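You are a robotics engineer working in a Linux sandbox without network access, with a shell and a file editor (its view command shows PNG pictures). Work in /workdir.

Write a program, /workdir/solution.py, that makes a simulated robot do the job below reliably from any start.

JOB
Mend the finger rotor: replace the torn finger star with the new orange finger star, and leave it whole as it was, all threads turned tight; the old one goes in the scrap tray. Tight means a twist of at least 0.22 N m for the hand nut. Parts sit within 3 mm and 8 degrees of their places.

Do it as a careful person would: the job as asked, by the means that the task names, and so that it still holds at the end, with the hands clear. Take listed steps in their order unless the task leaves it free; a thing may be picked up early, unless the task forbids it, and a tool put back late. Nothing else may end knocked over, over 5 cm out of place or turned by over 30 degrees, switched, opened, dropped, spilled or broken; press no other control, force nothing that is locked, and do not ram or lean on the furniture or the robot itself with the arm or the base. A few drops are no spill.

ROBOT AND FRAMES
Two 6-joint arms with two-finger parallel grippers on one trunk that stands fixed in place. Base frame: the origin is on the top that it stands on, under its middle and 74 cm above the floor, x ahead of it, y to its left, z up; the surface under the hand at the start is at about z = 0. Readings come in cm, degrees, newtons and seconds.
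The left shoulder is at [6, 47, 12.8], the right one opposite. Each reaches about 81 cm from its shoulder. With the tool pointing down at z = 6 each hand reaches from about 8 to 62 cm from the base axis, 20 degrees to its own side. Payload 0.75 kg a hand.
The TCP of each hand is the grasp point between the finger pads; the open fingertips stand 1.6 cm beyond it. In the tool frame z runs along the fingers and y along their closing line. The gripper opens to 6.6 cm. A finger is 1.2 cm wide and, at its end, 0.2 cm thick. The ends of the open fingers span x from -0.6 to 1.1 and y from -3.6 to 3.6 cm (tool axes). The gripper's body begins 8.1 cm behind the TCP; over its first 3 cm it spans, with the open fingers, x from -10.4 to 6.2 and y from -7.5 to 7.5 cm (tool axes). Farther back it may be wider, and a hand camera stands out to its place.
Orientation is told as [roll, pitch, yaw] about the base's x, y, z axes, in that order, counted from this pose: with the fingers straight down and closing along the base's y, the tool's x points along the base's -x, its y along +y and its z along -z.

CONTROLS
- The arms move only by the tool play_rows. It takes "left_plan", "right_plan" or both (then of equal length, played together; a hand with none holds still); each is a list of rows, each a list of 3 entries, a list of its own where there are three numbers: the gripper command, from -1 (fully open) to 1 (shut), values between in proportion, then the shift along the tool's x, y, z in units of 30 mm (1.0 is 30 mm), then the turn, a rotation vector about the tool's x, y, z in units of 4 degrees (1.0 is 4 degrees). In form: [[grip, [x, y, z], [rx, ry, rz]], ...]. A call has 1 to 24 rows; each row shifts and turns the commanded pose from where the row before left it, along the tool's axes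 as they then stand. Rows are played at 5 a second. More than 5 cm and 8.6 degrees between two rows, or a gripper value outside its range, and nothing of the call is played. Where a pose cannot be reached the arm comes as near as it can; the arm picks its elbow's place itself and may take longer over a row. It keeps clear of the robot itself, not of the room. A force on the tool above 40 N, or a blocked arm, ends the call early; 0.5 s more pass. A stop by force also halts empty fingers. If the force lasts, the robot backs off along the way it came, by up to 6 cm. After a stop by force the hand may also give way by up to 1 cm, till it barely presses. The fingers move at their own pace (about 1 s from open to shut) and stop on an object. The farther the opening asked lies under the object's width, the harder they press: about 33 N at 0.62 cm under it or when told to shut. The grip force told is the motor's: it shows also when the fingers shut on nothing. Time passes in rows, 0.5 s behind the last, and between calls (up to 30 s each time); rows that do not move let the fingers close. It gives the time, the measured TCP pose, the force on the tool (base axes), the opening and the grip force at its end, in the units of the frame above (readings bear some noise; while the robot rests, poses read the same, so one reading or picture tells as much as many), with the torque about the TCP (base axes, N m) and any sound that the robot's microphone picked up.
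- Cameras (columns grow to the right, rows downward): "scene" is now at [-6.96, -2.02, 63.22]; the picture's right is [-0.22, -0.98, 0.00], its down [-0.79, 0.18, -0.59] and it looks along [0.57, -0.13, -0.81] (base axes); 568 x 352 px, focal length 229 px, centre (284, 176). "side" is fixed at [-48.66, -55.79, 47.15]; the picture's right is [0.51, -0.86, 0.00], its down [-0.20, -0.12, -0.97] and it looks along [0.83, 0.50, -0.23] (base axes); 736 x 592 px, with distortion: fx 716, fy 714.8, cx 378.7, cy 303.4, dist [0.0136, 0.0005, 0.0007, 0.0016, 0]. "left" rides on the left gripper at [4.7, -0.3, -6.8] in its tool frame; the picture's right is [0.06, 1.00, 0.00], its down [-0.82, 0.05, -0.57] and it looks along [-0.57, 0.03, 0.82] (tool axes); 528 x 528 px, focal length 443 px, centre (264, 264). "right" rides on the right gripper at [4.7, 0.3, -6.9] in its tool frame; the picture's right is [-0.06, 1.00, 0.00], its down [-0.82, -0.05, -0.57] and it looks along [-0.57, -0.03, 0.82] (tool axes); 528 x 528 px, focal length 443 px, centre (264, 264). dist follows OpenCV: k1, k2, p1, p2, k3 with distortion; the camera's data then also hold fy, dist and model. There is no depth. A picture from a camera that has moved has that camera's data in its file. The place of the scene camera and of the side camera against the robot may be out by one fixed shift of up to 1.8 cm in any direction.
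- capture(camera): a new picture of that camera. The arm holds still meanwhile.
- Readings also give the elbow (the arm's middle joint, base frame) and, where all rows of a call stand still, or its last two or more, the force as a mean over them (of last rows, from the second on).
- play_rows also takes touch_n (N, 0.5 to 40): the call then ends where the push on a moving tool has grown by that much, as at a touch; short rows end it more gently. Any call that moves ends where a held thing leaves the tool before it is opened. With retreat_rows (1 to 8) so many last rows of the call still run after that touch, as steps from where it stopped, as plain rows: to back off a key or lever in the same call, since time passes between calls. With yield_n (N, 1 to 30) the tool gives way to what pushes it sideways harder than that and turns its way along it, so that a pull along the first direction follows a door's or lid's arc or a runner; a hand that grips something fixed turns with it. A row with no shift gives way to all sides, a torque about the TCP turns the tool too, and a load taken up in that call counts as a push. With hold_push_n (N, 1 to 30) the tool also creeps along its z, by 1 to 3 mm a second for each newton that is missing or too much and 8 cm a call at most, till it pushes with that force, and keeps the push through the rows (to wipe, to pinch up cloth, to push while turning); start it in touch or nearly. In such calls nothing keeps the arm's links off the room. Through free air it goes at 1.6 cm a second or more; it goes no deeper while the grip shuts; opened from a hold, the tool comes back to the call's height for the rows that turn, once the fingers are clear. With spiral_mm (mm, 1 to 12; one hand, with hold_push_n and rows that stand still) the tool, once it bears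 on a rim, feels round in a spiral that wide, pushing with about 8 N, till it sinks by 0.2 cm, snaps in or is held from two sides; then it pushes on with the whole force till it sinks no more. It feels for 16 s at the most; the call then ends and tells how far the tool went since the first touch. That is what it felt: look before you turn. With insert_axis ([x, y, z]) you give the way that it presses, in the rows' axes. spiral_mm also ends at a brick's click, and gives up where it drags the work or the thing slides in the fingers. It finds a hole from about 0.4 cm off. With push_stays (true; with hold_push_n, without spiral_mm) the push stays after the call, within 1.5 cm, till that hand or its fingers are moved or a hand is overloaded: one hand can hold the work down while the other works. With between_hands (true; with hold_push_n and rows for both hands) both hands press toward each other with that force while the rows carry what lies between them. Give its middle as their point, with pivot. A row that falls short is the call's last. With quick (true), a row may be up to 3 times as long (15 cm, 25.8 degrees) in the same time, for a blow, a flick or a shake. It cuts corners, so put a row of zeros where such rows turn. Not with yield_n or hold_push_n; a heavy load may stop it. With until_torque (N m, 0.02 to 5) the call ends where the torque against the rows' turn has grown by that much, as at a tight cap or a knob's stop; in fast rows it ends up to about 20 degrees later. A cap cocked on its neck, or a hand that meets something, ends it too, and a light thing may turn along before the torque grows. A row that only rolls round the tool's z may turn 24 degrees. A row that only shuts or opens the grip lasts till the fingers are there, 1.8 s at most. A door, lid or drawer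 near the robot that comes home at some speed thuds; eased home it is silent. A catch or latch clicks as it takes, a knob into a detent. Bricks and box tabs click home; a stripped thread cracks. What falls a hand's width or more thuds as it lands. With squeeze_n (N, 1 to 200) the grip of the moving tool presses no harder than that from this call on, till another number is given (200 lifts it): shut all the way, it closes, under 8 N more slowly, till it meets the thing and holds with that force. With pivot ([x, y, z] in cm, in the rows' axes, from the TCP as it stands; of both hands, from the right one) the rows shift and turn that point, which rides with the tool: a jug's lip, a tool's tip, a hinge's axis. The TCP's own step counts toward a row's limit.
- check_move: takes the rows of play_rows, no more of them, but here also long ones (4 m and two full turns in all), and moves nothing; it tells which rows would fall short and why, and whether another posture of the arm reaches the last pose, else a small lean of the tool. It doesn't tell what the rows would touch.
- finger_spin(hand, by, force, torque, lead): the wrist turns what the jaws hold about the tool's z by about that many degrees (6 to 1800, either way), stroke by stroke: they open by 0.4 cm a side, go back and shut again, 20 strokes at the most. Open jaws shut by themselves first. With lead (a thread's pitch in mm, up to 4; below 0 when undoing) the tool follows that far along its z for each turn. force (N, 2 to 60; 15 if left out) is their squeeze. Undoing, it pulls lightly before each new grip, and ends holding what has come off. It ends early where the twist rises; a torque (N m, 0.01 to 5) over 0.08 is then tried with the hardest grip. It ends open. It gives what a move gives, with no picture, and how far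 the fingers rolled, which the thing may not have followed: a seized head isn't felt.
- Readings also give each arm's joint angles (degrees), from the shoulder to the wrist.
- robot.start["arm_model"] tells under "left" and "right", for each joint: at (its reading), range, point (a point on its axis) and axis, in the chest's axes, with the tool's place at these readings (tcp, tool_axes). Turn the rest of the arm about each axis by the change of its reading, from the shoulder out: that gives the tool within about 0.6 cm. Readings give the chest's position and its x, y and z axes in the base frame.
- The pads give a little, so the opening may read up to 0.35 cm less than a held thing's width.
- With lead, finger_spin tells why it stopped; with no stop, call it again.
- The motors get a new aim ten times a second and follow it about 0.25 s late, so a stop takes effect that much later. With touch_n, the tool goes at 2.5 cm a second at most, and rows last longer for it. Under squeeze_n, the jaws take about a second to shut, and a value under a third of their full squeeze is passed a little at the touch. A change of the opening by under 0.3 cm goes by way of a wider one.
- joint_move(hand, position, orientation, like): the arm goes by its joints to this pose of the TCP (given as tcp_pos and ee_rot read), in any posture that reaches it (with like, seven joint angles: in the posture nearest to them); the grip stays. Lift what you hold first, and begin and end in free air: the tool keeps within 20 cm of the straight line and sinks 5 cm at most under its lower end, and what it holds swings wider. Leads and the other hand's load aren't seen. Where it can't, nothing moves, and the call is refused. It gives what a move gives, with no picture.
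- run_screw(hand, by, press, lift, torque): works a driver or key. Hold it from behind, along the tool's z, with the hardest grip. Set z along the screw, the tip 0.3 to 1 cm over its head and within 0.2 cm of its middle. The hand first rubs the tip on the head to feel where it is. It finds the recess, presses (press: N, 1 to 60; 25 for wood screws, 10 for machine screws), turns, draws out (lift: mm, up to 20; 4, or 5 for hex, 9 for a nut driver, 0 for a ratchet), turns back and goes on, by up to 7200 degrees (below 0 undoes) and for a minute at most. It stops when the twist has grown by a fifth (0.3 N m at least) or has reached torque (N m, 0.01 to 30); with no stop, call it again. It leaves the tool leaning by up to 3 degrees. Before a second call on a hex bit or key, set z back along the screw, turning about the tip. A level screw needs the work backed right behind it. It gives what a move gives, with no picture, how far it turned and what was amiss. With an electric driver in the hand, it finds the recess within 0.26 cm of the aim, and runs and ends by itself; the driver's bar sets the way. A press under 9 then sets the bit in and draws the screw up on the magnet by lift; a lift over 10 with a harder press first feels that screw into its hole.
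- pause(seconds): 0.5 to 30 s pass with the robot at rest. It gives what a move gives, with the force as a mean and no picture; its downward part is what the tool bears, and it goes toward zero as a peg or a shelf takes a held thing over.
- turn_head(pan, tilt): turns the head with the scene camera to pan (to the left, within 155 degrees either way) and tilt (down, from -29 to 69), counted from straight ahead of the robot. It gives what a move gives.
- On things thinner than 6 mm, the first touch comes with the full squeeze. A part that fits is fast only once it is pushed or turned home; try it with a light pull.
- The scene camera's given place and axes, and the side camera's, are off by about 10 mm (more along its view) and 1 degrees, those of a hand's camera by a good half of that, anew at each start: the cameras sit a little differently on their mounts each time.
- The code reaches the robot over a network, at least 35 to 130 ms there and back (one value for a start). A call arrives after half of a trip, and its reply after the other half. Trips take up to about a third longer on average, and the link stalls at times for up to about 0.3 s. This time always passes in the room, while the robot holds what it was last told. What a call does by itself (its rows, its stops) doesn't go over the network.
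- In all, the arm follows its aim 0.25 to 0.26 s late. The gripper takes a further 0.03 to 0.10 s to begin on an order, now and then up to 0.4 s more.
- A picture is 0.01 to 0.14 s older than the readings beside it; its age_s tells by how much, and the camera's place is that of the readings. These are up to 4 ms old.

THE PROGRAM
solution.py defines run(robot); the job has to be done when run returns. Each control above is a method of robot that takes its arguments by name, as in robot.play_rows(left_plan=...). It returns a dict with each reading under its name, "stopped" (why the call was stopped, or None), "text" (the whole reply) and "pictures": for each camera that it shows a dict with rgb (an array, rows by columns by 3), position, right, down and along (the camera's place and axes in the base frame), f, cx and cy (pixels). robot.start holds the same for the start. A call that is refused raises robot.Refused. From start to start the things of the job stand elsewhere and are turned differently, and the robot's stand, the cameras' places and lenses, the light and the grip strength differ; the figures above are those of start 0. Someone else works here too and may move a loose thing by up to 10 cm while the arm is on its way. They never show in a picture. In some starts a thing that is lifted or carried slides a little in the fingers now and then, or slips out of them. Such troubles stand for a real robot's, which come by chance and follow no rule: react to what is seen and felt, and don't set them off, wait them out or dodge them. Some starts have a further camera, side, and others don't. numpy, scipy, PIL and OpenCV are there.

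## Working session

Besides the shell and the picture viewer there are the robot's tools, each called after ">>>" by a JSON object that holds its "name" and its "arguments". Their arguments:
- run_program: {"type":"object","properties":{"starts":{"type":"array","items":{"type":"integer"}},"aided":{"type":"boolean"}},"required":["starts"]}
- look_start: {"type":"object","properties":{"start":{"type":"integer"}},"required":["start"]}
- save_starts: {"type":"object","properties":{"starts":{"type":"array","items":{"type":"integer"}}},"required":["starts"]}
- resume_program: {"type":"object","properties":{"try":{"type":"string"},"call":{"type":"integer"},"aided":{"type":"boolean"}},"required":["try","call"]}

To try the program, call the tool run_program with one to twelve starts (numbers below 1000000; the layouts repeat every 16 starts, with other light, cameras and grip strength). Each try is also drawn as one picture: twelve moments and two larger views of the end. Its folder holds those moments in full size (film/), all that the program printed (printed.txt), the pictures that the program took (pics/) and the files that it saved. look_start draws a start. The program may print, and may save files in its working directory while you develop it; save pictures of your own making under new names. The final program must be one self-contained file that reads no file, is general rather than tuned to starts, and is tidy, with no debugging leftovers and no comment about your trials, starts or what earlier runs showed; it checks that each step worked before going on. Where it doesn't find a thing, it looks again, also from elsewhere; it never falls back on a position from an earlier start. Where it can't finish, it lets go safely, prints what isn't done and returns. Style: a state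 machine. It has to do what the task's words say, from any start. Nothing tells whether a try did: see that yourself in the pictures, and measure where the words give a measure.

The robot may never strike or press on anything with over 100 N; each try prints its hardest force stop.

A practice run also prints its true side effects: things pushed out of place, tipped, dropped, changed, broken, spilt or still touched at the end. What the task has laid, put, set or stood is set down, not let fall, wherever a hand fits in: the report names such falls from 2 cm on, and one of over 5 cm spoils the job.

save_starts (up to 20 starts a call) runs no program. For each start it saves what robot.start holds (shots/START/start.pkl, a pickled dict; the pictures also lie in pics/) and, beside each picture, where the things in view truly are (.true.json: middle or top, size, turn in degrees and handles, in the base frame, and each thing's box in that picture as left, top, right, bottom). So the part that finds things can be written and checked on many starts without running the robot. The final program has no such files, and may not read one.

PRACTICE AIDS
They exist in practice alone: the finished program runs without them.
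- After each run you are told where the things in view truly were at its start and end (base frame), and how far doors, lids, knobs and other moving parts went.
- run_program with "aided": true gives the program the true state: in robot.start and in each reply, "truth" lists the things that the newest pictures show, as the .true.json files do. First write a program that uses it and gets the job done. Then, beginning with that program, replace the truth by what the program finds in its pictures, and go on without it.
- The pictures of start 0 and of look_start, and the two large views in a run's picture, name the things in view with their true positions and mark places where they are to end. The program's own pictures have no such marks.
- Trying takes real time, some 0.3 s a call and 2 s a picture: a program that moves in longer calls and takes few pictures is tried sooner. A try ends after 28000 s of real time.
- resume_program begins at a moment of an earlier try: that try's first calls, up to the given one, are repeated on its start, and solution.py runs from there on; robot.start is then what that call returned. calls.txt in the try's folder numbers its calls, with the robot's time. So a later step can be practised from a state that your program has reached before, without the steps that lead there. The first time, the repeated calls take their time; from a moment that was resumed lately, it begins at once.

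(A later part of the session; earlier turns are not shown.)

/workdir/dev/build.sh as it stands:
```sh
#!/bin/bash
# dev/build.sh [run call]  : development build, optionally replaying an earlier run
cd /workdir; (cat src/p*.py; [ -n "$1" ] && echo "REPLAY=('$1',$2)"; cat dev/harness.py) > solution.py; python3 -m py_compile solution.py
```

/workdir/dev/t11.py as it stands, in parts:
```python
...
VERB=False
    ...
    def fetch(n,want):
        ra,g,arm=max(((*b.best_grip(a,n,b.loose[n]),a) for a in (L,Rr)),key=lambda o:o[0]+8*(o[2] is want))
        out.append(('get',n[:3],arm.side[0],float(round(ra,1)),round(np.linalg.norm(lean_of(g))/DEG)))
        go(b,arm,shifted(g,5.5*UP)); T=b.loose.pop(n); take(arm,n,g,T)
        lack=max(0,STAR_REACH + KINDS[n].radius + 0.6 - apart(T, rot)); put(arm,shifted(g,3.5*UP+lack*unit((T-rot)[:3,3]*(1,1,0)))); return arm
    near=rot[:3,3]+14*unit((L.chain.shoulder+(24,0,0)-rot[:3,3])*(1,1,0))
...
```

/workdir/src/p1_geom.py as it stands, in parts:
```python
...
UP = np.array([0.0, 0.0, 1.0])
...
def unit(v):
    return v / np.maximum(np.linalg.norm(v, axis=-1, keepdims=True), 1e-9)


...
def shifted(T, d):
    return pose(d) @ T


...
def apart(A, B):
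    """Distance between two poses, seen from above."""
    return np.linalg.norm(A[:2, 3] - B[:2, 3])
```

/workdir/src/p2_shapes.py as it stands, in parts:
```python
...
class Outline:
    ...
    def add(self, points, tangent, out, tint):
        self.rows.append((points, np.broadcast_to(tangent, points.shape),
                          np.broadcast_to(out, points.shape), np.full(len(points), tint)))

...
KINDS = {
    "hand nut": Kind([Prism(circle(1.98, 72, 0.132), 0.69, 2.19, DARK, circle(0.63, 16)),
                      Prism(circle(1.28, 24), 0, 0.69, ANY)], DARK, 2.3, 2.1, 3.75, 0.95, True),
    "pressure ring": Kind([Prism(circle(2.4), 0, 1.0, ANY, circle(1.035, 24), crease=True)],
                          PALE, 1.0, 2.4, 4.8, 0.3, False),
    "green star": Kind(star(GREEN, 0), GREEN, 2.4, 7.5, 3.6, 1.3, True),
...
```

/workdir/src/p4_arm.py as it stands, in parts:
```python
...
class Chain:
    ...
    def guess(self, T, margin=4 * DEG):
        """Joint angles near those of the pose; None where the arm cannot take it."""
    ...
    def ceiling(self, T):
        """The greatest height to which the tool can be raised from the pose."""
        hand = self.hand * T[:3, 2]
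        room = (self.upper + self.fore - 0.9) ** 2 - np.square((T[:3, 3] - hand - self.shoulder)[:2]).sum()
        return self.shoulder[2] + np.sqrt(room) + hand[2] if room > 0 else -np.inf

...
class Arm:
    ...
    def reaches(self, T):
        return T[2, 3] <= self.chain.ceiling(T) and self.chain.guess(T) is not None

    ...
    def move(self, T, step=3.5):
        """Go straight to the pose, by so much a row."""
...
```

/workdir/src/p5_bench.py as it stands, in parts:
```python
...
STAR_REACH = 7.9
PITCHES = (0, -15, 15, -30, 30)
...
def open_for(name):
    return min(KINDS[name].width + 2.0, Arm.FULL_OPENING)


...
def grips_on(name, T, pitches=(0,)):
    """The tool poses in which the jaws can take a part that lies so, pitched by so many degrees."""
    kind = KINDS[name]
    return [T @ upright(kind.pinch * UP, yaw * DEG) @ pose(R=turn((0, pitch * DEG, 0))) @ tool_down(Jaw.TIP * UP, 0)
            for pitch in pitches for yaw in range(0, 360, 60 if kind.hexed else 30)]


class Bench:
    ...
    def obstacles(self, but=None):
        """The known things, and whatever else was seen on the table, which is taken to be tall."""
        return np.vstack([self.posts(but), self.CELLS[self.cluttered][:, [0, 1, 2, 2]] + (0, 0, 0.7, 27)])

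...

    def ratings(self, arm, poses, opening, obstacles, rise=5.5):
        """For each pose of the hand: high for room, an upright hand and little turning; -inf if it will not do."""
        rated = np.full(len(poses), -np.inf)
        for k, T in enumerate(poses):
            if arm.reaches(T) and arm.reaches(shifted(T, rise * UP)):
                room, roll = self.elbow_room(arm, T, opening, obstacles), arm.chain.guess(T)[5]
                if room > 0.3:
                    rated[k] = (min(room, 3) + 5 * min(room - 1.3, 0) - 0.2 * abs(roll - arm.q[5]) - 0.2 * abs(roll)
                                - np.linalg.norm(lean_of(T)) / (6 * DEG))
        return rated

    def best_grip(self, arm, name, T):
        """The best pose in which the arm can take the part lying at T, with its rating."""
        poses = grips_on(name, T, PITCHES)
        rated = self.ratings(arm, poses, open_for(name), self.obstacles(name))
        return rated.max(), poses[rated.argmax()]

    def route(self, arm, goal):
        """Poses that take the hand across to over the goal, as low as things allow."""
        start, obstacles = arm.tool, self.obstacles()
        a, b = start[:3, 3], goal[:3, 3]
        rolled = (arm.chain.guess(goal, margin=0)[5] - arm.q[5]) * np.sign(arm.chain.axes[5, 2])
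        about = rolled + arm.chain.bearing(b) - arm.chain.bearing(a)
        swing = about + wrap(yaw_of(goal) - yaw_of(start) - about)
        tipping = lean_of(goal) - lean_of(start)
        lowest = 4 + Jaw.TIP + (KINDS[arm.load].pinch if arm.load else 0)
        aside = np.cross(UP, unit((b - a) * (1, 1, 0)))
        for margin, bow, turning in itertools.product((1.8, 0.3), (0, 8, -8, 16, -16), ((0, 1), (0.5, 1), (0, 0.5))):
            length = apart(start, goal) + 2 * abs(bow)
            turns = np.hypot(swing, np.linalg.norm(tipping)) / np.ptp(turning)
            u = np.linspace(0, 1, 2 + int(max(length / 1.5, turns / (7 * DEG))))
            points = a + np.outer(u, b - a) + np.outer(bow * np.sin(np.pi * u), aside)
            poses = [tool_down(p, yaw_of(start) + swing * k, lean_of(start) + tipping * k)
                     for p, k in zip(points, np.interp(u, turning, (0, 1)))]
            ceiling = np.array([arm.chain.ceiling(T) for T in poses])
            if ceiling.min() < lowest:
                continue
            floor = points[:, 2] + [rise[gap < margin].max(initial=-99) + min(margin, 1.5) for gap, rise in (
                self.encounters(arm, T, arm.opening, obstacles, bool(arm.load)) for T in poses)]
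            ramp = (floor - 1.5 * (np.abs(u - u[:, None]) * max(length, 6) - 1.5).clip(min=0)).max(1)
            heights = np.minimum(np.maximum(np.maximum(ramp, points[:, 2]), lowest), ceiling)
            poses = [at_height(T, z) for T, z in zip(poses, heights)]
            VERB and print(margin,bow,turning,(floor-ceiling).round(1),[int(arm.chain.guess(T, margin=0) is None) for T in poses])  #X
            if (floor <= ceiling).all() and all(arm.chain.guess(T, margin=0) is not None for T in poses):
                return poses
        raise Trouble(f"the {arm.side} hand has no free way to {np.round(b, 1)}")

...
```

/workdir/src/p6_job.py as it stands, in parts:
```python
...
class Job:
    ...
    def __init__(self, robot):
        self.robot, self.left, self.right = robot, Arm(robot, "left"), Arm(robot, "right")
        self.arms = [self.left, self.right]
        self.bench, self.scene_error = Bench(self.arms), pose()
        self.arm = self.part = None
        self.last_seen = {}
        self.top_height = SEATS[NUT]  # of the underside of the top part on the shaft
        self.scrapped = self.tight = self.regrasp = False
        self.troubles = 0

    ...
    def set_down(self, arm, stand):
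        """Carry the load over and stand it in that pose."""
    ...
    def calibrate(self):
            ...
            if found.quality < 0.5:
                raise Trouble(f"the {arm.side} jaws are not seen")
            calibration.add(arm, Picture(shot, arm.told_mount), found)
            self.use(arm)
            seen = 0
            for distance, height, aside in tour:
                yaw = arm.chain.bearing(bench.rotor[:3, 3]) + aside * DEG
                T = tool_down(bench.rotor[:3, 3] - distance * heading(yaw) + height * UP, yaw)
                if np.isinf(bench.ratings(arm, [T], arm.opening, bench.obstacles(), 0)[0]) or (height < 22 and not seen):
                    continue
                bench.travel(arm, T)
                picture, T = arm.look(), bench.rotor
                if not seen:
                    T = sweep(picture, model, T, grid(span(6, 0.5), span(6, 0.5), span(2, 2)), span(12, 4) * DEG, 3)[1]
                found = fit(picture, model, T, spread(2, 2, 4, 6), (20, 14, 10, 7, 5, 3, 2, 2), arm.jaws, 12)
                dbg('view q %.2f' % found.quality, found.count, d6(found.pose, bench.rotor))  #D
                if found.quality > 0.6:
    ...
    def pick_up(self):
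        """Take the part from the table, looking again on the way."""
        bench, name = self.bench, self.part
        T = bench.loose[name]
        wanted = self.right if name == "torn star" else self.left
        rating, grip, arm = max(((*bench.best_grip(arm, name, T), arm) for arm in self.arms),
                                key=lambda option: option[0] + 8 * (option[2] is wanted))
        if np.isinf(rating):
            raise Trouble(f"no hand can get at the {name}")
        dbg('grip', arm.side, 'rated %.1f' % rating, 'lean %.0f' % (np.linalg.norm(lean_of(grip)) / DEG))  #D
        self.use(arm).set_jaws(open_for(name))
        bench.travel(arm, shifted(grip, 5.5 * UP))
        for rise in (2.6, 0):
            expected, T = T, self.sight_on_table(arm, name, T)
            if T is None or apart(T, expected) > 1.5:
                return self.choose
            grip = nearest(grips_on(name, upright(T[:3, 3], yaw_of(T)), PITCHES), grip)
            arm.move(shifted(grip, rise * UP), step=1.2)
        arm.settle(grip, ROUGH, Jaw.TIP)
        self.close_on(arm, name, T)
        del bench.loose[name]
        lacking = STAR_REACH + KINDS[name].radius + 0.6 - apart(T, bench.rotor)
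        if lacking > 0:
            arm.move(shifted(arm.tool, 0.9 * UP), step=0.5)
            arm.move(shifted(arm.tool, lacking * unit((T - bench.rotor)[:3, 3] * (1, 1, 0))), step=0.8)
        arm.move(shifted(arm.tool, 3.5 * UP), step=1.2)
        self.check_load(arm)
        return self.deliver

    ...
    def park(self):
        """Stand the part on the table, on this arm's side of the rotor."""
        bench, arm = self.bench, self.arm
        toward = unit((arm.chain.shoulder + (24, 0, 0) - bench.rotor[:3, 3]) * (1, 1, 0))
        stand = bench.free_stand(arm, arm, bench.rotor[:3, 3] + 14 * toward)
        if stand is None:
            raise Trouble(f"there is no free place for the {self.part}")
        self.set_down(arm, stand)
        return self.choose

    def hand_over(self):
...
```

```bash
cd /workdir; python3 - <<'E'
p='/workdir/src/p5_bench.py'; s=open(p).read()
s=s.replace("            VERB and print(margin,bow,turning,(floor-ceiling).round(1),[int(arm.chain.guess(T, margin=0) is None) for T in poses])  #X\n","")
s=s.replace("if ceiling.min() < lowest:","if ceiling.min() < min(lowest, a[2] - 0.5):")
s=s.replace('''    def best_grip(self, arm, name, T):
        """The best pose in which the arm can take the part lying at T, with its rating."""
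        poses = grips_on(name, T, PITCHES)
        rated = self.ratings(arm, poses, open_for(name), self.obstacles(name))
''','''    def way_out(self, name, T):
        """The shift that gets a part lying at T out from under the rotor's fingers."""
        lacking = STAR_REACH + KINDS[name].radius + 0.4 - apart(T, self.rotor)
        return max(lacking, 0) * unit((T - self.rotor)[:3, 3] * (1, 1, 0))

    def best_grip(self, arm, name, T):
        """The best pose in which the arm can take the part lying at T, with its rating."""
        poses = grips_on(name, T, PITCHES)
        rated = self.ratings(arm, poses, open_for(name), self.obstacles(name), self.way_out(name, T) + 5.5 * UP)
''')
s=s.replace("def ratings(self, arm, poses, opening, obstacles, rise=5.5):","def ratings(self, arm, poses, opening, obstacles, retreat=5.5 * UP):").replace("arm.reaches(shifted(T, rise * UP)):","arm.reaches(shifted(T, retreat)):")
open(p,'w').write(s)
p='/workdir/src/p6_job.py'; s=open(p).read()
s=s.replace("bench.obstacles(), 0)[0]","bench.obstacles(), 0 * UP)[0]")
s=s.replace('''        lacking = STAR_REACH + KINDS[name].radius + 0.6 - apart(T, bench.rotor)
        if lacking > 0:
            arm.move(shifted(arm.tool, 0.9 * UP), step=0.5)
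            arm.move(shifted(arm.tool, lacking * unit((T - bench.rotor)[:3, 3] * (1, 1, 0))), step=0.8)
        arm.move(shifted(arm.tool, 3.5 * UP), step=1.2)
''','''        way_out = bench.way_out(name, T)
        if way_out.any():
            arm.move(shifted(grip, 0.9 * UP), step=0.5)
            arm.move(shifted(grip, way_out + 0.9 * UP), step=0.8)
        arm.move(shifted(grip, way_out + 4 * UP), step=1.2)
''')
s=s.replace('''        wanted = self.right if name == "torn star" else self.left
        rating, grip, arm = max(((*bench.best_grip(arm, name, T), arm) for arm in self.arms),
                                key=lambda option: option[0] + 8 * (option[2] is wanted))
''','''        wanted, bonus = self.right if name == "torn star" else self.left, 20 if name in self.handed_over else 4
        rating, grip, arm = max(((*bench.best_grip(arm, name, T), arm) for arm in self.arms),
                                key=lambda option: option[0] + bonus * (option[2] is wanted))
''')
s=s.replace("        self.last_seen = {}\n","        self.last_seen, self.handed_over = {}, set()\n")
s=s.replace('''        if stand is None:
            return self.park
        self.set_down(arm, stand)
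''','''        if stand is None:
            return self.park
        self.set_down(arm, stand)
        self.handed_over.add(self.part)
''')
open(p,'w').write(s)
E
sed -i 's/key=lambda o:o\[0\]+8\*/key=lambda o:o[0]+4*/; s/lack=max(0,STAR_REACH + KINDS\[n\].radius + 0.6/lack=max(0,STAR_REACH + KINDS[n].radius + 0.4/' dev/t11.py; python3 dev/t11.py 0 1 2 3 4 5 6 7 8 9 10 11 12 13 14 15 | cut -c100-; dev/build.sh
```

```text
, l, [12, -10]), (get, tor, r, 2.6, 0), (tor, r, [30, -35]), (get, new, r, 2.7, 0), (new, r, [12, -10]), (get, new, l, 2.7, 0)] 4.5
, l, [41, 3]), (get, tor, r, 0.1, 15), (tor, r, [29, -35]), (get, new, l, -1.7, 15), (new, l, [38, 37]), (get, new, l, 2.9, 0)] 9.3
, l, [41, 3]), (get, tor, r, 0.2, 15), (tor, r, [30, -35]), (get, new, r, -4, 30), (new, r, [8, -14]), (get, new, r, 2.4, 0)] 7.7
, l, [10, 10]), (get, tor, r, 1.2, 0), (tor, r, [29, -40]), (get, new, r, -0.2, 15), (new, r, [44, 0]), (get, new, l, 0.3, 15), (new, l, [36, 40]), (get, new, l, 2.9, 0)] 14.9
, l, [41, 3]), (get, tor, r, 0.1, 15), (tor, r, [30, -35]), (get, new, l, -0, 15), (new, l, [38, 37]), (get, new, l, 3, 0)] 7.2
, l, [41, 3]), (get, tor, r, 0.2, 15), (tor, r, [30, -35]), (get, new, l, -1.2, 15), (new, l, [38, 37]), (get, new, l, 2.9, 0)] 8.2
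, l, [12, -10]), (get, tor, r, 2.6, 0), (tor, r, [29, -35]), (get, new, r, 2.9, 0), (new, r, [12, -10]), (get, new, l, 2.5, 0)] 4.0
, l, [12, -10]), (get, tor, r, 2.6, 0), (tor, r, [30, -35]), (get, new, r, 2.5, 0), (new, r, [12, -10]), (get, new, l, 2.5, 0)] 5.9
, l, [41, 3]), (get, tor, r, 0.2, 15), (tor, r, [29, -35]), (get, new, r, 2, 0), (new, r, [12, -10]), (get, new, l, 2.6, 0)] 5.6
, l, [12, -10]), (get, tor, r, 2.6, 0), (tor, r, [29, -35]), (get, new, r, 1.5, 0), (new, r, [12, -10]), (get, new, l, 2.5, 0)] 5.6
r, l, [12, -10]), (get, tor, r, 2.6, 0), (tor, r, [30, -35]), (get, new, l, 1, 0)] 3.3
r, l, [12, -10]), (get, tor, r, 2.6, 0), (tor, r, [29, -35]), (get, new, r, 2.9, 0), (new, r, [12, -10]), (get, new, l, 2.5, 0)] 3.8
r, l, [12, -10]), (get, tor, r, 2.6, 0), (tor, r, [29, -35]), (get, new, r, -0.3, 0), (new, r, [12, -10]), (get, new, l, 2.5, 0)] 4.0
r, l, [12, -10]), (get, tor, r, 2.5, 0), (tor, r, [29, -35]), (get, new, r, 2.9, 0), (new, r, [12, -10]), (get, new, l, 2.5, 0)] 5.5
r, l, [41, 3]), (get, tor, r, 0, 15), (tor, r, [29, -35]), (get, new, l, 0.2, 15), (new, l, [38, 37]), (get, new, l, 3, 0)] 8.5
r, l, [12, -10]), (get, tor, r, 2.6, 0), (tor, r, [29, -35]), (get, new, r, 2.2, 0), (new, r, [39, -3]), (get, new, l, 0.2, 15), (new, l, [38, 38]), (get, new, l, 2.9, 0)] 8.0
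```

>>> {"name": "run_program", "arguments": {"starts": [0,1,2,3,4,5,6,7,8,9,10,11], "aided": true}}

```text
start 0: the program ran to its end; ended at 584 s after 366 calls; force stops 0; side effects: none; picture: runs/013_start0/film.png
truly, at the start (base frame, cm): orange finger star middle [23.5, 5.0, 4.2], turned -90.0 degrees; spacer middle [23.5, 5.0, 6.2], turned -90.0 degrees; green finger star middle [23.5, 5.0, 8.2], turned -90.0 degrees; spacer middle [23.5, 5.0, 10.2], turned -90.0 degrees; orange finger star middle [32.9, -9.0, 1.2], turned -157.0 degrees; spacer middle [23.5, 5.0, 14.2], turned -90.0 degrees; green finger star middle [23.5, 5.0, 16.2], turned -90.0 degrees; pressure ring middle [23.5, 5.0, 17.9], turned -90.0 degrees; hand nut middle [23.5, 5.0, 19.5], turned -90.0 degrees; torn finger star middle [23.5, 5.0, 12.2], turned -90.0 degrees; rotor scrap top [29.0, -35.0, 0.4], turned -90.0 degrees; scrap tray middle [29.0, -35.0, 1.8], turned -90.0 degrees; leaflet middle [60.2, -30.1, 13.3], turned -98.0 degrees
truly, at the end (base frame, cm): orange finger star middle [23.5, 5.0, 4.2], turned -90.0 degrees; spacer middle [23.5, 5.0, 6.2], turned -90.0 degrees; green finger star middle [23.5, 5.0, 8.2], turned -90.0 degrees; spacer middle [23.5, 5.0, 10.2], turned -90.0 degrees; orange finger star middle [23.5, 5.0, 12.2], turned -90.0 degrees; spacer middle [23.4, 5.0, 14.2], turned -59.0 degrees; green finger star middle [23.5, 5.0, 16.2], turned -90.0 degrees; pressure ring middle [23.6, 5.0, 17.9], turned -155.0 degrees; hand nut middle [23.5, 5.0, 19.5], turned -13.0 degrees; torn finger star middle [29.1, -35.2, 1.6], turned -166.0 degrees; rotor scrap top [29.0, -35.0, 0.4], turned -90.0 degrees; scrap tray middle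 [29.0, -35.0, 1.8], turned -90.0 degrees; filter screen middle [44.5, -55.0, 2.9], turned -98.0 degrees; leaflet middle [60.2, -30.1, 13.3], turned -98.0 degrees; grease box middle [65.0, 49.0, 3.5], turned -84.0 degrees

start 1: the program ran to its end; ended at 609 s after 379 calls; force stops 1, the hardest at 46 N; side effects: rotor scrap was pushed out of place; rotor scrap is still touched; picture: runs/013_start1/film.png
truly, at the start (base frame, cm): orange finger star middle [23.5, 5.0, 4.2], turned -90.0 degrees; spacer middle [23.5, 5.0, 6.2], turned -90.0 degrees; green finger star middle [23.5, 5.0, 8.2], turned -90.0 degrees; spacer middle [23.5, 5.0, 10.2], turned -90.0 degrees; orange finger star middle [22.6, -9.3, 1.2], turned 58.0 degrees; spacer middle [23.5, 5.0, 14.2], turned -90.0 degrees; green finger star middle [23.5, 5.0, 16.2], turned -90.0 degrees; pressure ring middle [23.5, 5.0, 17.9], turned -90.0 degrees; hand nut middle [23.5, 5.0, 19.5], turned -90.0 degrees; torn finger star middle [23.5, 5.0, 12.2], turned -90.0 degrees; rotor scrap top [29.0, -35.0, 0.4], turned -90.0 degrees; scrap tray middle [29.0, -35.0, 1.8], turned -90.0 degrees; leaflet middle [55.2, -23.3, 13.3], turned -78.0 degrees
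truly, at the end (base frame, cm): orange finger star middle [23.5, 5.0, 4.2], turned -90.0 degrees; spacer middle [23.5, 5.0, 6.2], turned -90.0 degrees; green finger star middle [23.5, 5.0, 8.2], turned -90.0 degrees; spacer middle [23.5, 5.0, 10.2], turned -90.0 degrees; orange finger star middle [23.5, 5.0, 12.2], turned 30.0 degrees; spacer middle [23.5, 5.0, 14.2], turned -82.0 degrees; green finger star middle [23.5, 5.0, 16.2], turned -150.0 degrees; pressure ring middle [23.6, 4.9, 17.9], turned -99.0 degrees; hand nut middle [23.5, 5.0, 19.5], turned -12.0 degrees; torn finger star middle [29.3, -35.7, 1.2], turned -62.0 degrees; rotor scrap top [18.2, -49.3, 0.4], turned -125.0 degrees; leaflet middle [50.5, -51.6, 13.3], turned -48.0 degrees; filter screen middle [41.8, -58.1, 2.9], turned -94.0 degrees; scrap tray middle [18.2, -49.3, 1.8], turned -125.0 degrees; grease box middle [65.0, 49.0, 3.5], turned -84.0 degrees
scrap: the right arm was stopped in row 3 (right hand): the force on the tool passed its limit at 46 N (the readings are from after the stop); the commanded pose is now the measured one

start 2: the program ran to its end; ended at 15 s after 12 calls; force stops 0; side effects: none; picture: runs/013_start2/film.png
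truly, at the start (base frame, cm): orange finger star middle [23.5, 5.0, 4.2], turned -90.0 degrees; spacer middle [23.5, 5.0, 6.2], turned -90.0 degrees; green finger star middle [23.5, 5.0, 8.2], turned -90.0 degrees; spacer middle [23.5, 5.0, 10.2], turned -90.0 degrees; orange finger star middle [23.0, -13.6, 1.2], turned 165.0 degrees; spacer middle [23.5, 5.0, 14.2], turned -90.0 degrees; green finger star middle [23.5, 5.0, 16.2], turned -90.0 degrees; pressure ring middle [23.5, 5.0, 17.9], turned -90.0 degrees; hand nut middle [23.5, 5.0, 19.5], turned -90.0 degrees; torn finger star middle [23.5, 5.0, 12.2], turned -90.0 degrees; rotor scrap top [29.0, -35.0, 0.4], turned -90.0 degrees; leaflet middle [52.8, -22.4, 13.3], turned -89.0 degrees; scrap tray middle [29.0, -35.0, 1.8], turned -90.0 degrees
truly, at the end (base frame, cm): orange finger star middle [23.5, 5.0, 4.2], turned -90.0 degrees; spacer middle [23.5, 5.0, 6.2], turned -90.0 degrees; green finger star middle [23.5, 5.0, 8.2], turned -90.0 degrees; spacer middle [23.5, 5.0, 10.2], turned -90.0 degrees; orange finger star middle [23.0, -13.6, 1.2], turned 165.0 degrees; spacer middle [23.5, 5.0, 14.2], turned -90.0 degrees; green finger star middle [23.5, 5.0, 16.2], turned -90.0 degrees; pressure ring middle [23.5, 5.0, 17.9], turned -90.0 degrees; hand nut middle [23.5, 5.0, 19.5], turned -90.0 degrees; torn finger star middle [23.5, 5.0, 12.2], turned -90.0 degrees; rotor scrap top [29.0, -35.0, 0.4], turned -90.0 degrees; scrap tray middle [29.0, -35.0, 1.8], turned -90.0 degrees
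calibrate: the right hand has no free way to [28.2 -3.3 24.5]

start 3: the program ran to its end; ended at 642 s after 405 calls; force stops 0; side effects: none; picture: runs/013_start3/film.png
truly, at the start (base frame, cm): orange finger star middle [23.5, 0.0, 4.2], turned -90.0 degrees; spacer middle [23.5, 0.0, 6.2], turned -90.0 degrees; green finger star middle [23.5, 0.0, 8.2], turned -90.0 degrees; spacer middle [23.5, 0.0, 10.2], turned -90.0 degrees; orange finger star middle [35.0, -6.8, 1.2], turned 69.0 degrees; spacer middle [23.5, 0.0, 14.2], turned -90.0 degrees; green finger star middle [23.5, 0.0, 16.2], turned -90.0 degrees; pressure ring middle [23.5, 0.0, 17.9], turned -90.0 degrees; hand nut middle [23.5, 0.0, 19.5], turned -90.0 degrees; torn finger star middle [23.5, 0.0, 12.2], turned -90.0 degrees; rotor scrap top [29.0, -40.0, 0.4], turned -90.0 degrees; scrap tray middle [29.0, -40.0, 1.8], turned -90.0 degrees; leaflet middle [63.1, -33.2, 13.3], turned -89.0 degrees
truly, at the end (base frame, cm): orange finger star middle [23.5, 0.0, 4.2], turned -90.0 degrees; spacer middle [23.5, 0.0, 6.2], turned -90.0 degrees; green finger star middle [23.5, 0.0, 8.2], turned -90.0 degrees; spacer middle [23.5, 0.0, 10.2], turned -90.0 degrees; orange finger star middle [23.5, 0.0, 12.2], turned 91.0 degrees; spacer middle [23.5, 0.0, 14.2], turned -90.0 degrees; green finger star middle [23.5, 0.0, 16.2], turned -90.0 degrees; pressure ring middle [23.5, 0.1, 17.9], turned -85.0 degrees; hand nut middle [23.5, 0.0, 19.5], turned -13.0 degrees; torn finger star middle [29.2, -40.1, 1.6], turned -165.0 degrees; rotor scrap top [29.0, -40.0, 0.4], turned -90.0 degrees; scrap tray middle [29.0, -40.0, 1.8], turned -90.0 degrees; filter screen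 middle [44.5, -60.0, 2.9], turned -98.0 degrees; leaflet middle [63.1, -33.2, 13.3], turned -89.0 degrees; grease box middle [65.0, 44.0, 3.5], turned -84.0 degrees

start 4: the program ran to its end; ended at 599 s after 385 calls; force stops 0; side effects: none; picture: runs/013_start4/film.png
truly, at the start (base frame, cm): orange finger star middle [23.5, 5.0, 4.2], turned -90.0 degrees; spacer middle [23.5, 5.0, 6.2], turned -90.0 degrees; green finger star middle [23.5, 5.0, 8.2], turned -90.0 degrees; spacer middle [23.5, 5.0, 10.2], turned -90.0 degrees; orange finger star middle [15.7, -12.2, 1.2], turned 160.0 degrees; spacer middle [23.5, 5.0, 14.2], turned -90.0 degrees; green finger star middle [23.5, 5.0, 16.2], turned -90.0 degrees; pressure ring middle [23.5, 5.0, 17.9], turned -90.0 degrees; hand nut middle [23.5, 5.0, 19.5], turned -90.0 degrees; torn finger star middle [23.5, 5.0, 12.2], turned -90.0 degrees; rotor scrap top [29.0, -35.0, 0.4], turned -90.0 degrees; leaflet middle [54.9, -21.0, 13.3], turned -101.0 degrees; scrap tray middle [29.0, -35.0, 1.8], turned -90.0 degrees
truly, at the end (base frame, cm): orange finger star middle [23.5, 5.0, 4.2], turned -89.0 degrees; spacer middle [23.5, 5.0, 6.2], turned -89.0 degrees; green finger star middle [23.5, 5.0, 8.2], turned -89.0 degrees; spacer middle [23.5, 5.0, 10.2], turned -88.0 degrees; orange finger star middle [23.5, 5.0, 12.2], turned 151.0 degrees; spacer middle [23.4, 5.0, 14.2], turned -88.0 degrees; green finger star middle [23.5, 5.0, 16.2], turned -89.0 degrees; pressure ring middle [23.6, 5.0, 17.9], turned 28.0 degrees; hand nut middle [23.5, 5.0, 19.5], turned -13.0 degrees; torn finger star middle [29.9, -35.0, 1.6], turned -44.0 degrees; rotor scrap top [29.0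, -35.0, 0.4], turned -90.0 degrees; scrap tray middle [29.0, -35.0, 1.8], turned -90.0 degrees; filter screen middle [44.5, -55.0, 2.9], turned -98.0 degrees; leaflet middle [54.9, -21.0, 13.3], turned -101.0 degrees; grease box middle [65.0, 49.0, 3.5], turned -84.0 degrees

start 5: the program ran to its end; ended at 648 s after 405 calls; force stops 1, the hardest at 57 N; side effects: none; picture: runs/013_start5/film.png
truly, at the start (base frame, cm): orange finger star middle [23.5, 5.0, 4.2], turned -90.0 degrees; spacer middle [23.5, 5.0, 6.2], turned -90.0 degrees; green finger star middle [23.5, 5.0, 8.2], turned -90.0 degrees; spacer middle [23.5, 5.0, 10.2], turned -90.0 degrees; orange finger star middle [20.9, -10.4, 1.2], turned 76.0 degrees; spacer middle [23.5, 5.0, 14.2], turned -90.0 degrees; green finger star middle [23.5, 5.0, 16.2], turned -90.0 degrees; pressure ring middle [23.5, 5.0, 17.9], turned -90.0 degrees; hand nut middle [23.5, 5.0, 19.5], turned -90.0 degrees; torn finger star middle [23.5, 5.0, 12.2], turned -90.0 degrees; rotor scrap top [29.0, -35.0, 0.4], turned -90.0 degrees; leaflet middle [56.8, -22.7, 13.3], turned -75.0 degrees; scrap tray middle [29.0, -35.0, 1.8], turned -90.0 degrees
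truly, at the end (base frame, cm): orange finger star middle [23.5, 5.0, 4.2], turned -89.0 degrees; spacer middle [23.5, 5.0, 6.2], turned -89.0 degrees; green finger star middle [23.5, 5.0, 8.2], turned -89.0 degrees; spacer middle [23.5, 5.0, 10.2], turned -89.0 degrees; orange finger star middle [23.5, 5.0, 12.2], turned 30.0 degrees; spacer middle [23.5, 5.0, 14.2], turned -83.0 degrees; green finger star middle [23.5, 4.9, 16.2], turned -150.0 degrees; pressure ring middle [23.5, 5.0, 17.9], turned 15.0 degrees; hand nut middle [23.5, 5.0, 19.5], turned -11.0 degrees; torn finger star middle [29.6, -35.2, 1.6], turned -119.0 degrees; rotor scrap top [29.0, -35.0, 0.4], turned -90.0 degrees; scrap tray middle [29.0, -35.0, 1.8], turned -90.0 degrees; filter screen middle [44.5, -55.0, 2.9], turned -98.0 degrees; leaflet middle [57.9, -35.9, 13.3], turned -56.0 degrees; grease box middle [65.0, 49.0, 3.5], turned -84.0 degrees
screw_on: the hand nut has not taken its thread

start 6: the program ran to its end; ended at 592 s after 376 calls; force stops 0; side effects: none; picture: runs/013_start6/film.png
truly, at the start (base frame, cm): orange finger star middle [23.5, 5.0, 4.2], turned -90.0 degrees; spacer middle [23.5, 5.0, 6.2], turned -90.0 degrees; green finger star middle [23.5, 5.0, 8.2], turned -90.0 degrees; spacer middle [23.5, 5.0, 10.2], turned -90.0 degrees; orange finger star middle [36.5, -12.2, 1.2], turned -130.0 degrees; spacer middle [23.5, 5.0, 14.2], turned -90.0 degrees; green finger star middle [23.5, 5.0, 16.2], turned -90.0 degrees; pressure ring middle [23.5, 5.0, 17.9], turned -90.0 degrees; hand nut middle [23.5, 5.0, 19.5], turned -90.0 degrees; torn finger star middle [23.5, 5.0, 12.2], turned -90.0 degrees; rotor scrap top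 [29.0, -35.0, 0.4], turned -90.0 degrees; scrap tray middle [29.0, -35.0, 1.8], turned -90.0 degrees; leaflet middle [59.0, -10.8, 13.3], turned -90.0 degrees
truly, at the end (base frame, cm): orange finger star middle [23.5, 5.0, 4.2], turned -90.0 degrees; spacer middle [23.5, 5.0, 6.2], turned -90.0 degrees; green finger star middle [23.5, 5.0, 8.2], turned -90.0 degrees; spacer middle [23.5, 5.0, 10.2], turned -90.0 degrees; orange finger star middle [23.5, 5.0, 12.2], turned -90.0 degrees; spacer middle [23.6, 5.0, 14.2], turned -149.0 degrees; green finger star middle [23.5, 5.0, 16.2], turned -90.0 degrees; pressure ring middle [23.5, 5.0, 17.9], turned -133.0 degrees; hand nut middle [23.5, 5.0, 19.5], turned -12.0 degrees; torn finger star middle [28.8, -35.2, 1.6], turned -91.0 degrees; rotor scrap top [29.3, -34.8, 0.4], turned -90.0 degrees; scrap tray middle [29.3, -34.8, 1.8], turned -90.0 degrees; filter screen middle [44.5, -55.0, 2.9], turned -98.0 degrees; grease box middle [65.0, 49.0, 3.5], turned -84.0 degrees

start 7: the program ran to its end; ended at 618 s after 392 calls; force stops 1, the hardest at 42 N; side effects: none; picture: runs/013_start7/film.png
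truly, at the start (base frame, cm): orange finger star middle [23.5, 5.0, 4.2], turned -90.0 degrees; spacer middle [23.5, 5.0, 6.2], turned -90.0 degrees; green finger star middle [23.5, 5.0, 8.2], turned -90.0 degrees; spacer middle [23.5, 5.0, 10.2], turned -90.0 degrees; orange finger star middle [30.8, -8.8, 1.2], turned -40.0 degrees; spacer middle [23.5, 5.0, 14.2], turned -90.0 degrees; green finger star middle [23.5, 5.0, 16.2], turned -90.0 degrees; pressure ring middle [23.5, 5.0, 17.9], turned -90.0 degrees; hand nut middle [23.5, 5.0, 19.5], turned -90.0 degrees; torn finger star middle [23.5, 5.0, 12.2], turned -90.0 degrees; rotor scrap top [29.0, -35.0, 0.4], turned -90.0 degrees; leaflet middle [54.6, -28.9, 13.3], turned -90.0 degrees; scrap tray middle [29.0, -35.0, 1.8], turned -90.0 degrees
truly, at the end (base frame, cm): orange finger star middle [23.5, 5.0, 4.2], turned -90.0 degrees; spacer middle [23.5, 5.0, 6.2], turned -90.0 degrees; green finger star middle [23.5, 5.0, 8.2], turned -90.0 degrees; spacer middle [23.5, 5.0, 10.2], turned -90.0 degrees; orange finger star middle [23.5, 5.0, 12.2], turned -90.0 degrees; spacer middle [23.4, 5.0, 14.2], turned -102.0 degrees; green finger star middle [23.5, 5.0, 16.2], turned -30.0 degrees; pressure ring middle [23.6, 5.1, 17.9], turned -116.0 degrees; hand nut middle [23.5, 5.0, 19.5], turned -72.0 degrees; torn finger star middle [29.6, -35.0, 1.6], turned -165.0 degrees; rotor scrap top [29.3, -35.1, 0.4], turned -90.0 degrees; filter screen middle [44.5, -55.0, 2.9], turned -98.0 degrees; scrap tray middle [29.3, -35.1, 1.8], turned -90.0 degrees; leaflet middle [54.6, -28.9, 13.3], turned -90.0 degrees; grease box middle [65.0, 49.0, 3.5], turned -84.0 degrees

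start 8: the program ran to its end; ended at 583 s after 369 calls; force stops 0; side effects: none; picture: runs/013_start8/film.png
truly, at the start (base frame, cm): orange finger star middle [23.5, 5.0, 4.2], turned -90.0 degrees; spacer middle [23.5, 5.0, 6.2], turned -90.0 degrees; green finger star middle [23.5, 5.0, 8.2], turned -90.0 degrees; spacer middle [23.5, 5.0, 10.2], turned -90.0 degrees; orange finger star middle [23.2, -10.4, 1.2], turned 147.0 degrees; spacer middle [23.5, 5.0, 14.2], turned -90.0 degrees; green finger star middle [23.5, 5.0, 16.2], turned -90.0 degrees; pressure ring middle [23.5, 5.0, 17.9], turned -90.0 degrees; hand nut middle [23.5, 5.0, 19.5], turned -90.0 degrees; torn finger star middle [23.5, 5.0, 12.2], turned -90.0 degrees; rotor scrap top [29.0, -35.0, 0.4], turned -90.0 degrees; scrap tray middle [29.0, -35.0, 1.8], turned -90.0 degrees; leaflet middle [54.3, -13.7, 13.3], turned -88.0 degrees
truly, at the end (base frame, cm): orange finger star middle [23.5, 5.0, 4.2], turned -90.0 degrees; spacer middle [23.5, 5.0, 6.2], turned -90.0 degrees; green finger star middle [23.5, 5.0, 8.2], turned -90.0 degrees; spacer middle [23.5, 5.0, 10.2], turned -90.0 degrees; orange finger star middle [23.5, 5.0, 12.2], turned -151.0 degrees; spacer middle [23.5, 5.0, 14.2], turned -91.0 degrees; green finger star middle [23.5, 5.0, 16.2], turned -31.0 degrees; pressure ring middle [23.6, 4.9, 17.9], turned -110.0 degrees; hand nut middle [23.5, 5.0, 19.5], turned -13.0 degrees; torn finger star middle [29.3, -35.3, 1.6], turned 60.0 degrees; rotor scrap top [29.0, -35.0, 0.4], turned -90.0 degrees; scrap tray middle [29.0, -35.0, 1.8], turned -90.0 degrees; filter screen middle [44.5, -55.0, 2.9], turned -98.0 degrees; grease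 box middle [65.0, 49.0, 3.5], turned -84.0 degrees

start 9: the program ran to its end; ended at 659 s after 425 calls; force stops 0; side effects: none; picture: runs/013_start9/film.png
truly, at the start (base frame, cm): orange finger star middle [23.5, 5.0, 4.2], turned -90.0 degrees; spacer middle [23.5, 5.0, 6.2], turned -90.0 degrees; green finger star middle [23.5, 5.0, 8.2], turned -90.0 degrees; spacer middle [23.5, 5.0, 10.2], turned -90.0 degrees; orange finger star middle [33.5, -6.4, 1.2], turned -112.0 degrees; spacer middle [23.5, 5.0, 14.2], turned -90.0 degrees; green finger star middle [23.5, 5.0, 16.2], turned -90.0 degrees; pressure ring middle [23.5, 5.0, 17.9], turned -90.0 degrees; hand nut middle [23.5, 5.0, 19.5], turned -90.0 degrees; torn finger star middle [23.5, 5.0, 12.2], turned -90.0 degrees; rotor scrap top [29.0, -35.0, 0.4], turned -90.0 degrees; scrap tray middle [29.0, -35.0, 1.8], turned -90.0 degrees; leaflet middle [57.3, -23.0, 13.3], turned -94.0 degrees
truly, at the end (base frame, cm): orange finger star middle [23.5, 5.0, 4.2], turned -90.0 degrees; spacer middle [23.5, 5.0, 6.2], turned -90.0 degrees; green finger star middle [23.5, 5.0, 8.2], turned -90.0 degrees; spacer middle [23.5, 5.0, 10.2], turned -90.0 degrees; orange finger star middle [23.5, 5.0, 12.2], turned -90.0 degrees; spacer middle [23.5, 5.0, 14.2], turned -90.0 degrees; green finger star middle [23.5, 5.0, 16.2], turned -90.0 degrees; pressure ring middle [23.4, 5.0, 17.9], turned -96.0 degrees; hand nut middle [23.5, 5.0, 19.5], turned -14.0 degrees; torn finger star middle [28.8, -35.2, 1.6], turned -166.0 degrees; rotor scrap top [29.1, -34.8, 0.4], turned -90.0 degrees; scrap tray middle [29.1, -34.8, 1.8], turned -90.0 degrees; filter screen middle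 [44.5, -55.0, 2.9], turned -98.0 degrees; leaflet middle [57.3, -23.0, 13.3], turned -94.0 degrees; grease box middle [65.0, 49.0, 3.5], turned -84.0 degrees
pick_up: the new star is not in the jaws
pick_up: the left arm was stopped in row 5 (left hand): the held thing left the tool; the commanded pose is now the measured one

start 10: the program ran to its end; ended at 594 s after 378 calls; force stops 0; side effects: none; picture: runs/013_start10/film.png
truly, at the start (base frame, cm): orange finger star middle [23.5, 5.0, 4.2], turned -90.0 degrees; spacer middle [23.5, 5.0, 6.2], turned -90.0 degrees; green finger star middle [23.5, 5.0, 8.2], turned -90.0 degrees; spacer middle [23.5, 5.0, 10.2], turned -90.0 degrees; orange finger star middle [37.2, 1.2, 1.2], turned -134.0 degrees; spacer middle [23.5, 5.0, 14.2], turned -90.0 degrees; green finger star middle [23.5, 5.0, 16.2], turned -90.0 degrees; pressure ring middle [23.5, 5.0, 17.9], turned -90.0 degrees; hand nut middle [23.5, 5.0, 19.5], turned -90.0 degrees; torn finger star middle [23.5, 5.0, 12.2], turned -90.0 degrees; rotor scrap top [29.0, -35.0, 0.4], turned -90.0 degrees; scrap tray middle [29.0, -35.0, 1.8], turned -90.0 degrees; leaflet middle [61.0, -30.5, 13.3], turned -88.0 degrees
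truly, at the end (base frame, cm): orange finger star middle [23.5, 5.0, 4.2], turned -90.0 degrees; spacer middle [23.5, 5.0, 6.2], turned -90.0 degrees; green finger star middle [23.5, 5.0, 8.2], turned -90.0 degrees; spacer middle [23.5, 5.0, 10.2], turned -90.0 degrees; orange finger star middle [23.5, 5.0, 12.2], turned 150.0 degrees; spacer middle [23.4, 5.0, 14.2], turned -82.0 degrees; green finger star middle [23.5, 5.0, 16.2], turned -90.0 degrees; pressure ring middle [23.6, 5.0, 17.9], turned -24.0 degrees; hand nut middle [23.5, 5.0, 19.5], turned -14.0 degrees; torn finger star middle [29.2, -35.3, 1.6], turned -150.0 degrees; rotor scrap top [29.0, -35.0, 0.4], turned -90.0 degrees; scrap tray middle [29.0, -35.0, 1.8], turned -90.0 degrees; filter screen middle [44.5, -55.0, 2.9], turned -98.0 degrees; leaflet middle [61.0, -30.5, 13.3], turned -88.0 degrees; grease box middle [65.0, 49.0, 3.5], turned -84.0 degrees
pick_up: the left arm was stopped in row 5 (left hand): the held thing left the tool; the commanded pose is now the measured one

start 11: the program ran to its end; ended at 644 s after 398 calls; force stops 0; side effects: none; picture: runs/013_start11/film.png
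truly, at the start (base frame, cm): orange finger star middle [23.5, 5.0, 4.2], turned -90.0 degrees; spacer middle [23.5, 5.0, 6.2], turned -90.0 degrees; green finger star middle [23.5, 5.0, 8.2], turned -90.0 degrees; spacer middle [23.5, 5.0, 10.2], turned -90.0 degrees; orange finger star middle [34.2, -14.0, 1.2], turned -166.0 degrees; spacer middle [23.5, 5.0, 14.2], turned -90.0 degrees; green finger star middle [23.5, 5.0, 16.2], turned -90.0 degrees; pressure ring middle [23.5, 5.0, 17.9], turned -90.0 degrees; hand nut middle [23.5, 5.0, 19.5], turned -90.0 degrees; torn finger star middle [23.5, 5.0, 12.2], turned -90.0 degrees; rotor scrap top [29.0, -35.0, 0.4], turned -90.0 degrees; scrap tray middle [29.0, -35.0, 1.8], turned -90.0 degrees; leaflet middle [60.6, -20.6, 13.3], turned -97.0 degrees
truly, at the end (base frame, cm): orange finger star middle [23.5, 5.0, 4.2], turned -90.0 degrees; spacer middle [23.5, 5.0, 6.2], turned -90.0 degrees; green finger star middle [23.5, 5.0, 8.2], turned -90.0 degrees; spacer middle [23.5, 5.0, 10.2], turned -90.0 degrees; orange finger star middle [23.5, 5.0, 12.2], turned -150.0 degrees; spacer middle [23.5, 5.0, 14.2], turned -99.0 degrees; green finger star middle [23.5, 5.0, 16.2], turned -90.0 degrees; pressure ring middle [23.5, 4.9, 17.9], turned -158.0 degrees; hand nut middle [23.5, 5.0, 19.5], turned -13.0 degrees; torn finger star middle [29.0, -35.5, 1.6], turned -135.0 degrees; rotor scrap top [29.0, -35.0, 0.4], turned -90.0 degrees; scrap tray middle [29.0, -35.0, 1.8], turned -90.0 degrees; filter screen middle [44.5, -55.0, 2.9], turned -98.0 degrees; grease box middle [65.0, 49.0, 3.5], turned -84.0 degrees; leaflet middle [60.6, -20.6, 13.3], turned -97.0 degrees
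mount: the green star catches on the shaft
screw_on: the hand nut has not taken its thread
```

```bash
cd /workdir; for s in 1 5 7; do echo == $s; n=$(grep -n "STOP stopped" runs/013_start$s/notes.txt | grep -v "torque grew" | head -1 | cut -d: -f1); sed -n "$((n-7)),$((n+2))p" runs/013_start$s/notes.txt | cut -c1-230; grep " map \|^real\|real " runs/013_start$s/notes.txt; done
```

```text
== 1
[167] in hand torn star q 0.69 90 [ 0.17  0.12  0.38  0.53 -0.45 -0.51] tilt 0.3 [([39.8, -0.2, 5.2], -16.0, 0)]
[167] STATE deliver torn star right
[167] STATE scrap torn star right
[168]    .  r 14  t 284.2 [29.84, -34.45, 8.15] [-2.2, -3.9, 34.7] F [9.1, 7.3, -2.0] T [0.08, -0.02, 0.38] w 3.49 32.2  
[169]    .  r 2  t 285.3 [29.71, -34.62, 7.78] [-2.0, -3.0, 33.5] F [2.2, 3.6, 6.5] T [0.27, -0.53, 0.42] w 3.51 31.5  
[170] in hand torn star q 0.63 84 [ 0.05  0.07 -0.03  0.99 -0.11  2.46] tilt 1.8 [([29.5, -34.9, 6.0], -57.0, 2)]
[171]    .  r 5  t 287.0 [29.66, -34.82, 4.37] [-2.6, -1.8, 29.3] F [-2.9, -0.6, 36.9] T [-0.2, 0.69, 0.09] w 3.49 32.1  
[172]    .  r 4  t 288.1 [29.76, -34.78, 4.42] [-2.6, -2.3, 29.4] F [-0.5, -0.3, 6.3] T [-0.19, 0.08, -0.03] w 3.49 32.1 STOP stopped in row 3 (right hand): the force on the tool passed its limit at 46 N (the readings are from aft
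[172] TROUBLE the right arm was stopped in row 3 (right hand): the force on the tool passed its limit at 46 N (the readings are from after the stop); the commanded pose is now the measured one
[173] [([29.4, -35.2, 2.8], -62.0, 16)]
[26] map [ 28.54 -35.1   -0.01   0.01   0.     0.7 ] [21.8 -9.4  0.   0.   0.  28. ] [([22.6, -9.3, 1.2], 58.0, 0)]
[379] real 1201 s, cpu 36 s
== 5
[102]    .  l 10  t 185.7 [15.22, 22.17, 11.18] [1.3, -1.7, 10.3] F [3.2, -9.2, 0.3] T [0.22, 0.13, -0.02] w 4.39 32.9  
[103]    .  l 4  t 187.1 [14.88, 22.37, 5.96] [1.7, -1.7, 9.7] F [0.3, -0.7, 3.3] T [0.25, 0.07, 0.01] w 4.39 32.9  
[104] in hand pressure ring q 0.80 63 [-0.01 -0.   -0.01 -0.15 -0.23 -0.01] tilt 0.6 [([14.4, 21.9, 4.7], -49.0, 1)]
[105]    .  l 5  t 188.9 [14.97, 22.44, 2.17] [2.0, -0.9, 9.6] F [-1.2, -1.5, 7.6] T [0.29, -0.01, 0.0] w 4.32 30.1  
[106]    .  l 3  t 190.1 [14.93, 22.43, 2.01] [1.8, -0.8, 9.7] F [-1.3, 0.5, 20.9] T [0.34, 0.16, 0.02] w 4.32 30.3  
[107]    .  l 2  t 191.1 [14.93, 22.4, 1.98] [1.8, -1.2, 9.7] F [-4.4, 12.1, 21.8] T [0.34, 0.25, 0.04] w 4.32 30.5  
[108]    .  l 2  t 192.2 [15.03, 22.17, 1.86] [1.6, -1.2, 9.7] F [-7.0, 14.3, 23.2] T [0.34, 0.24, 0.05] w 4.32 30.2  
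[109]    .  l 1  t 193.1 [14.92, 22.63, 1.61] [3.3, -1.1, 9.6] F [1.9, 0.3, 2.2] T [0.2, 0.12, 0.03] w 5.35 0.0 STOP stopped in row 1 (left hand): the force on the tool passed its limit at 57 N (the readings are from after the sto
[110]    .  l 4  t 194.5 [15.2, 22.19, 7.62] [1.6, -1.0, 10.3] F [-0.5, -0.1, -6.3] T [-0.27, -0.01, -0.01] w 6.6 0.0  ['stops so far: 1, the hardest at 57 N']
[111] on table pressure ring ['0.94/84', '0.94/83'] [14.9  21.79 -0.08 -0.38 -0.1  44.62] [([14.4, 21.7, 0.5], -53.0, 0)]
[26] map [ 29.6  -35.29  -0.01   0.01   0.     0.87] [ 21.2 -10.4   0.    0.    0.   48. ] [([20.9, -10.4, 1.2], 76.0, 0)]
[405] real 1170 s, cpu 36 s
== 7
[180]    .  r 12  t 297.3 [29.75, -35.04, 7.81] [-0.1, -2.5, -14.4] F [-5.8, -2.9, 0.6] T [0.02, 0.13, -0.09] w 3.5 26.2  
[181]    .  r 2  t 298.3 [29.69, -35.03, 7.31] [-0.4, -2.1, -14.9] F [0.8, -0.3, 4.1] T [-0.14, 0.14, 0.07] w 3.5 25.8  
[182] in hand torn star q 0.71 81 [ 0.   -0.    0.01 -0.15 -0.12 -0.03] tilt 0.4 [([29.6, -35.2, 5.7], -165.0, 0)]
[183]    .  r 5  t 299.9 [29.39, -34.68, 3.5] [-0.1, -1.7, -14.0] F [2.8, -1.0, 5.6] T [-0.13, 0.16, 0.05] w 3.5 26.6  
[184]    .  r 3  t 301.1 [29.65, -34.73, 3.46] [0.6, -1.9, -14.3] F [-4.1, 3.2, 28.4] T [-0.49, 0.66, -0.04] w 3.5 25.1  
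[185]    .  r 3  t 302.2 [29.68, -34.72, 3.45] [0.5, -2.1, -14.3] F [-8.4, 0.4, 32.1] T [-0.13, 0.67, -0.15] w 3.5 25.7  
[186]    .  r 3  t 303.5 [29.69, -34.73, 3.44] [0.5, -2.2, -14.3] F [-6.3, 4.2, 34.9] T [0.1, 0.57, -0.1] w 3.5 25.7  
[187]    .  r 1  t 304.4 [29.67, -35.08, 3.21] [-0.7, -2.2, -14.0] F [2.5, 1.3, 2.9] T [0.06, 0.12, 0.01] w 4.26 1.3 STOP stopped in row 1 (right hand): the force on the tool passed its limit at 42 N (the readings are from after t
[188]    .  r 4  t 305.7 [29.72, -35.07, 8.76] [-0.1, -1.7, -14.4] F [0.1, 0.8, -5.9] T [0.03, -0.2, 0.05] w 5.54 0.1  ['stops so far: 1, the hardest at 42 N']
[189] on table torn star ['0.70/139', '0.58/114', '0.13/22'] [ 29.15 -35.22   0.53   0.41   0.16 -75.14] [([29.6, -35.0, 1.6], -165.0, 0)]
[26] map [ 29.02 -35.45  -0.01   0.01   0.     0.35] [30.8 -9.   0.   0.   0.  48. ] [([30.8, -8.8, 1.2], -40.0, 0)]
[392] real 1129 s, cpu 30 s
```

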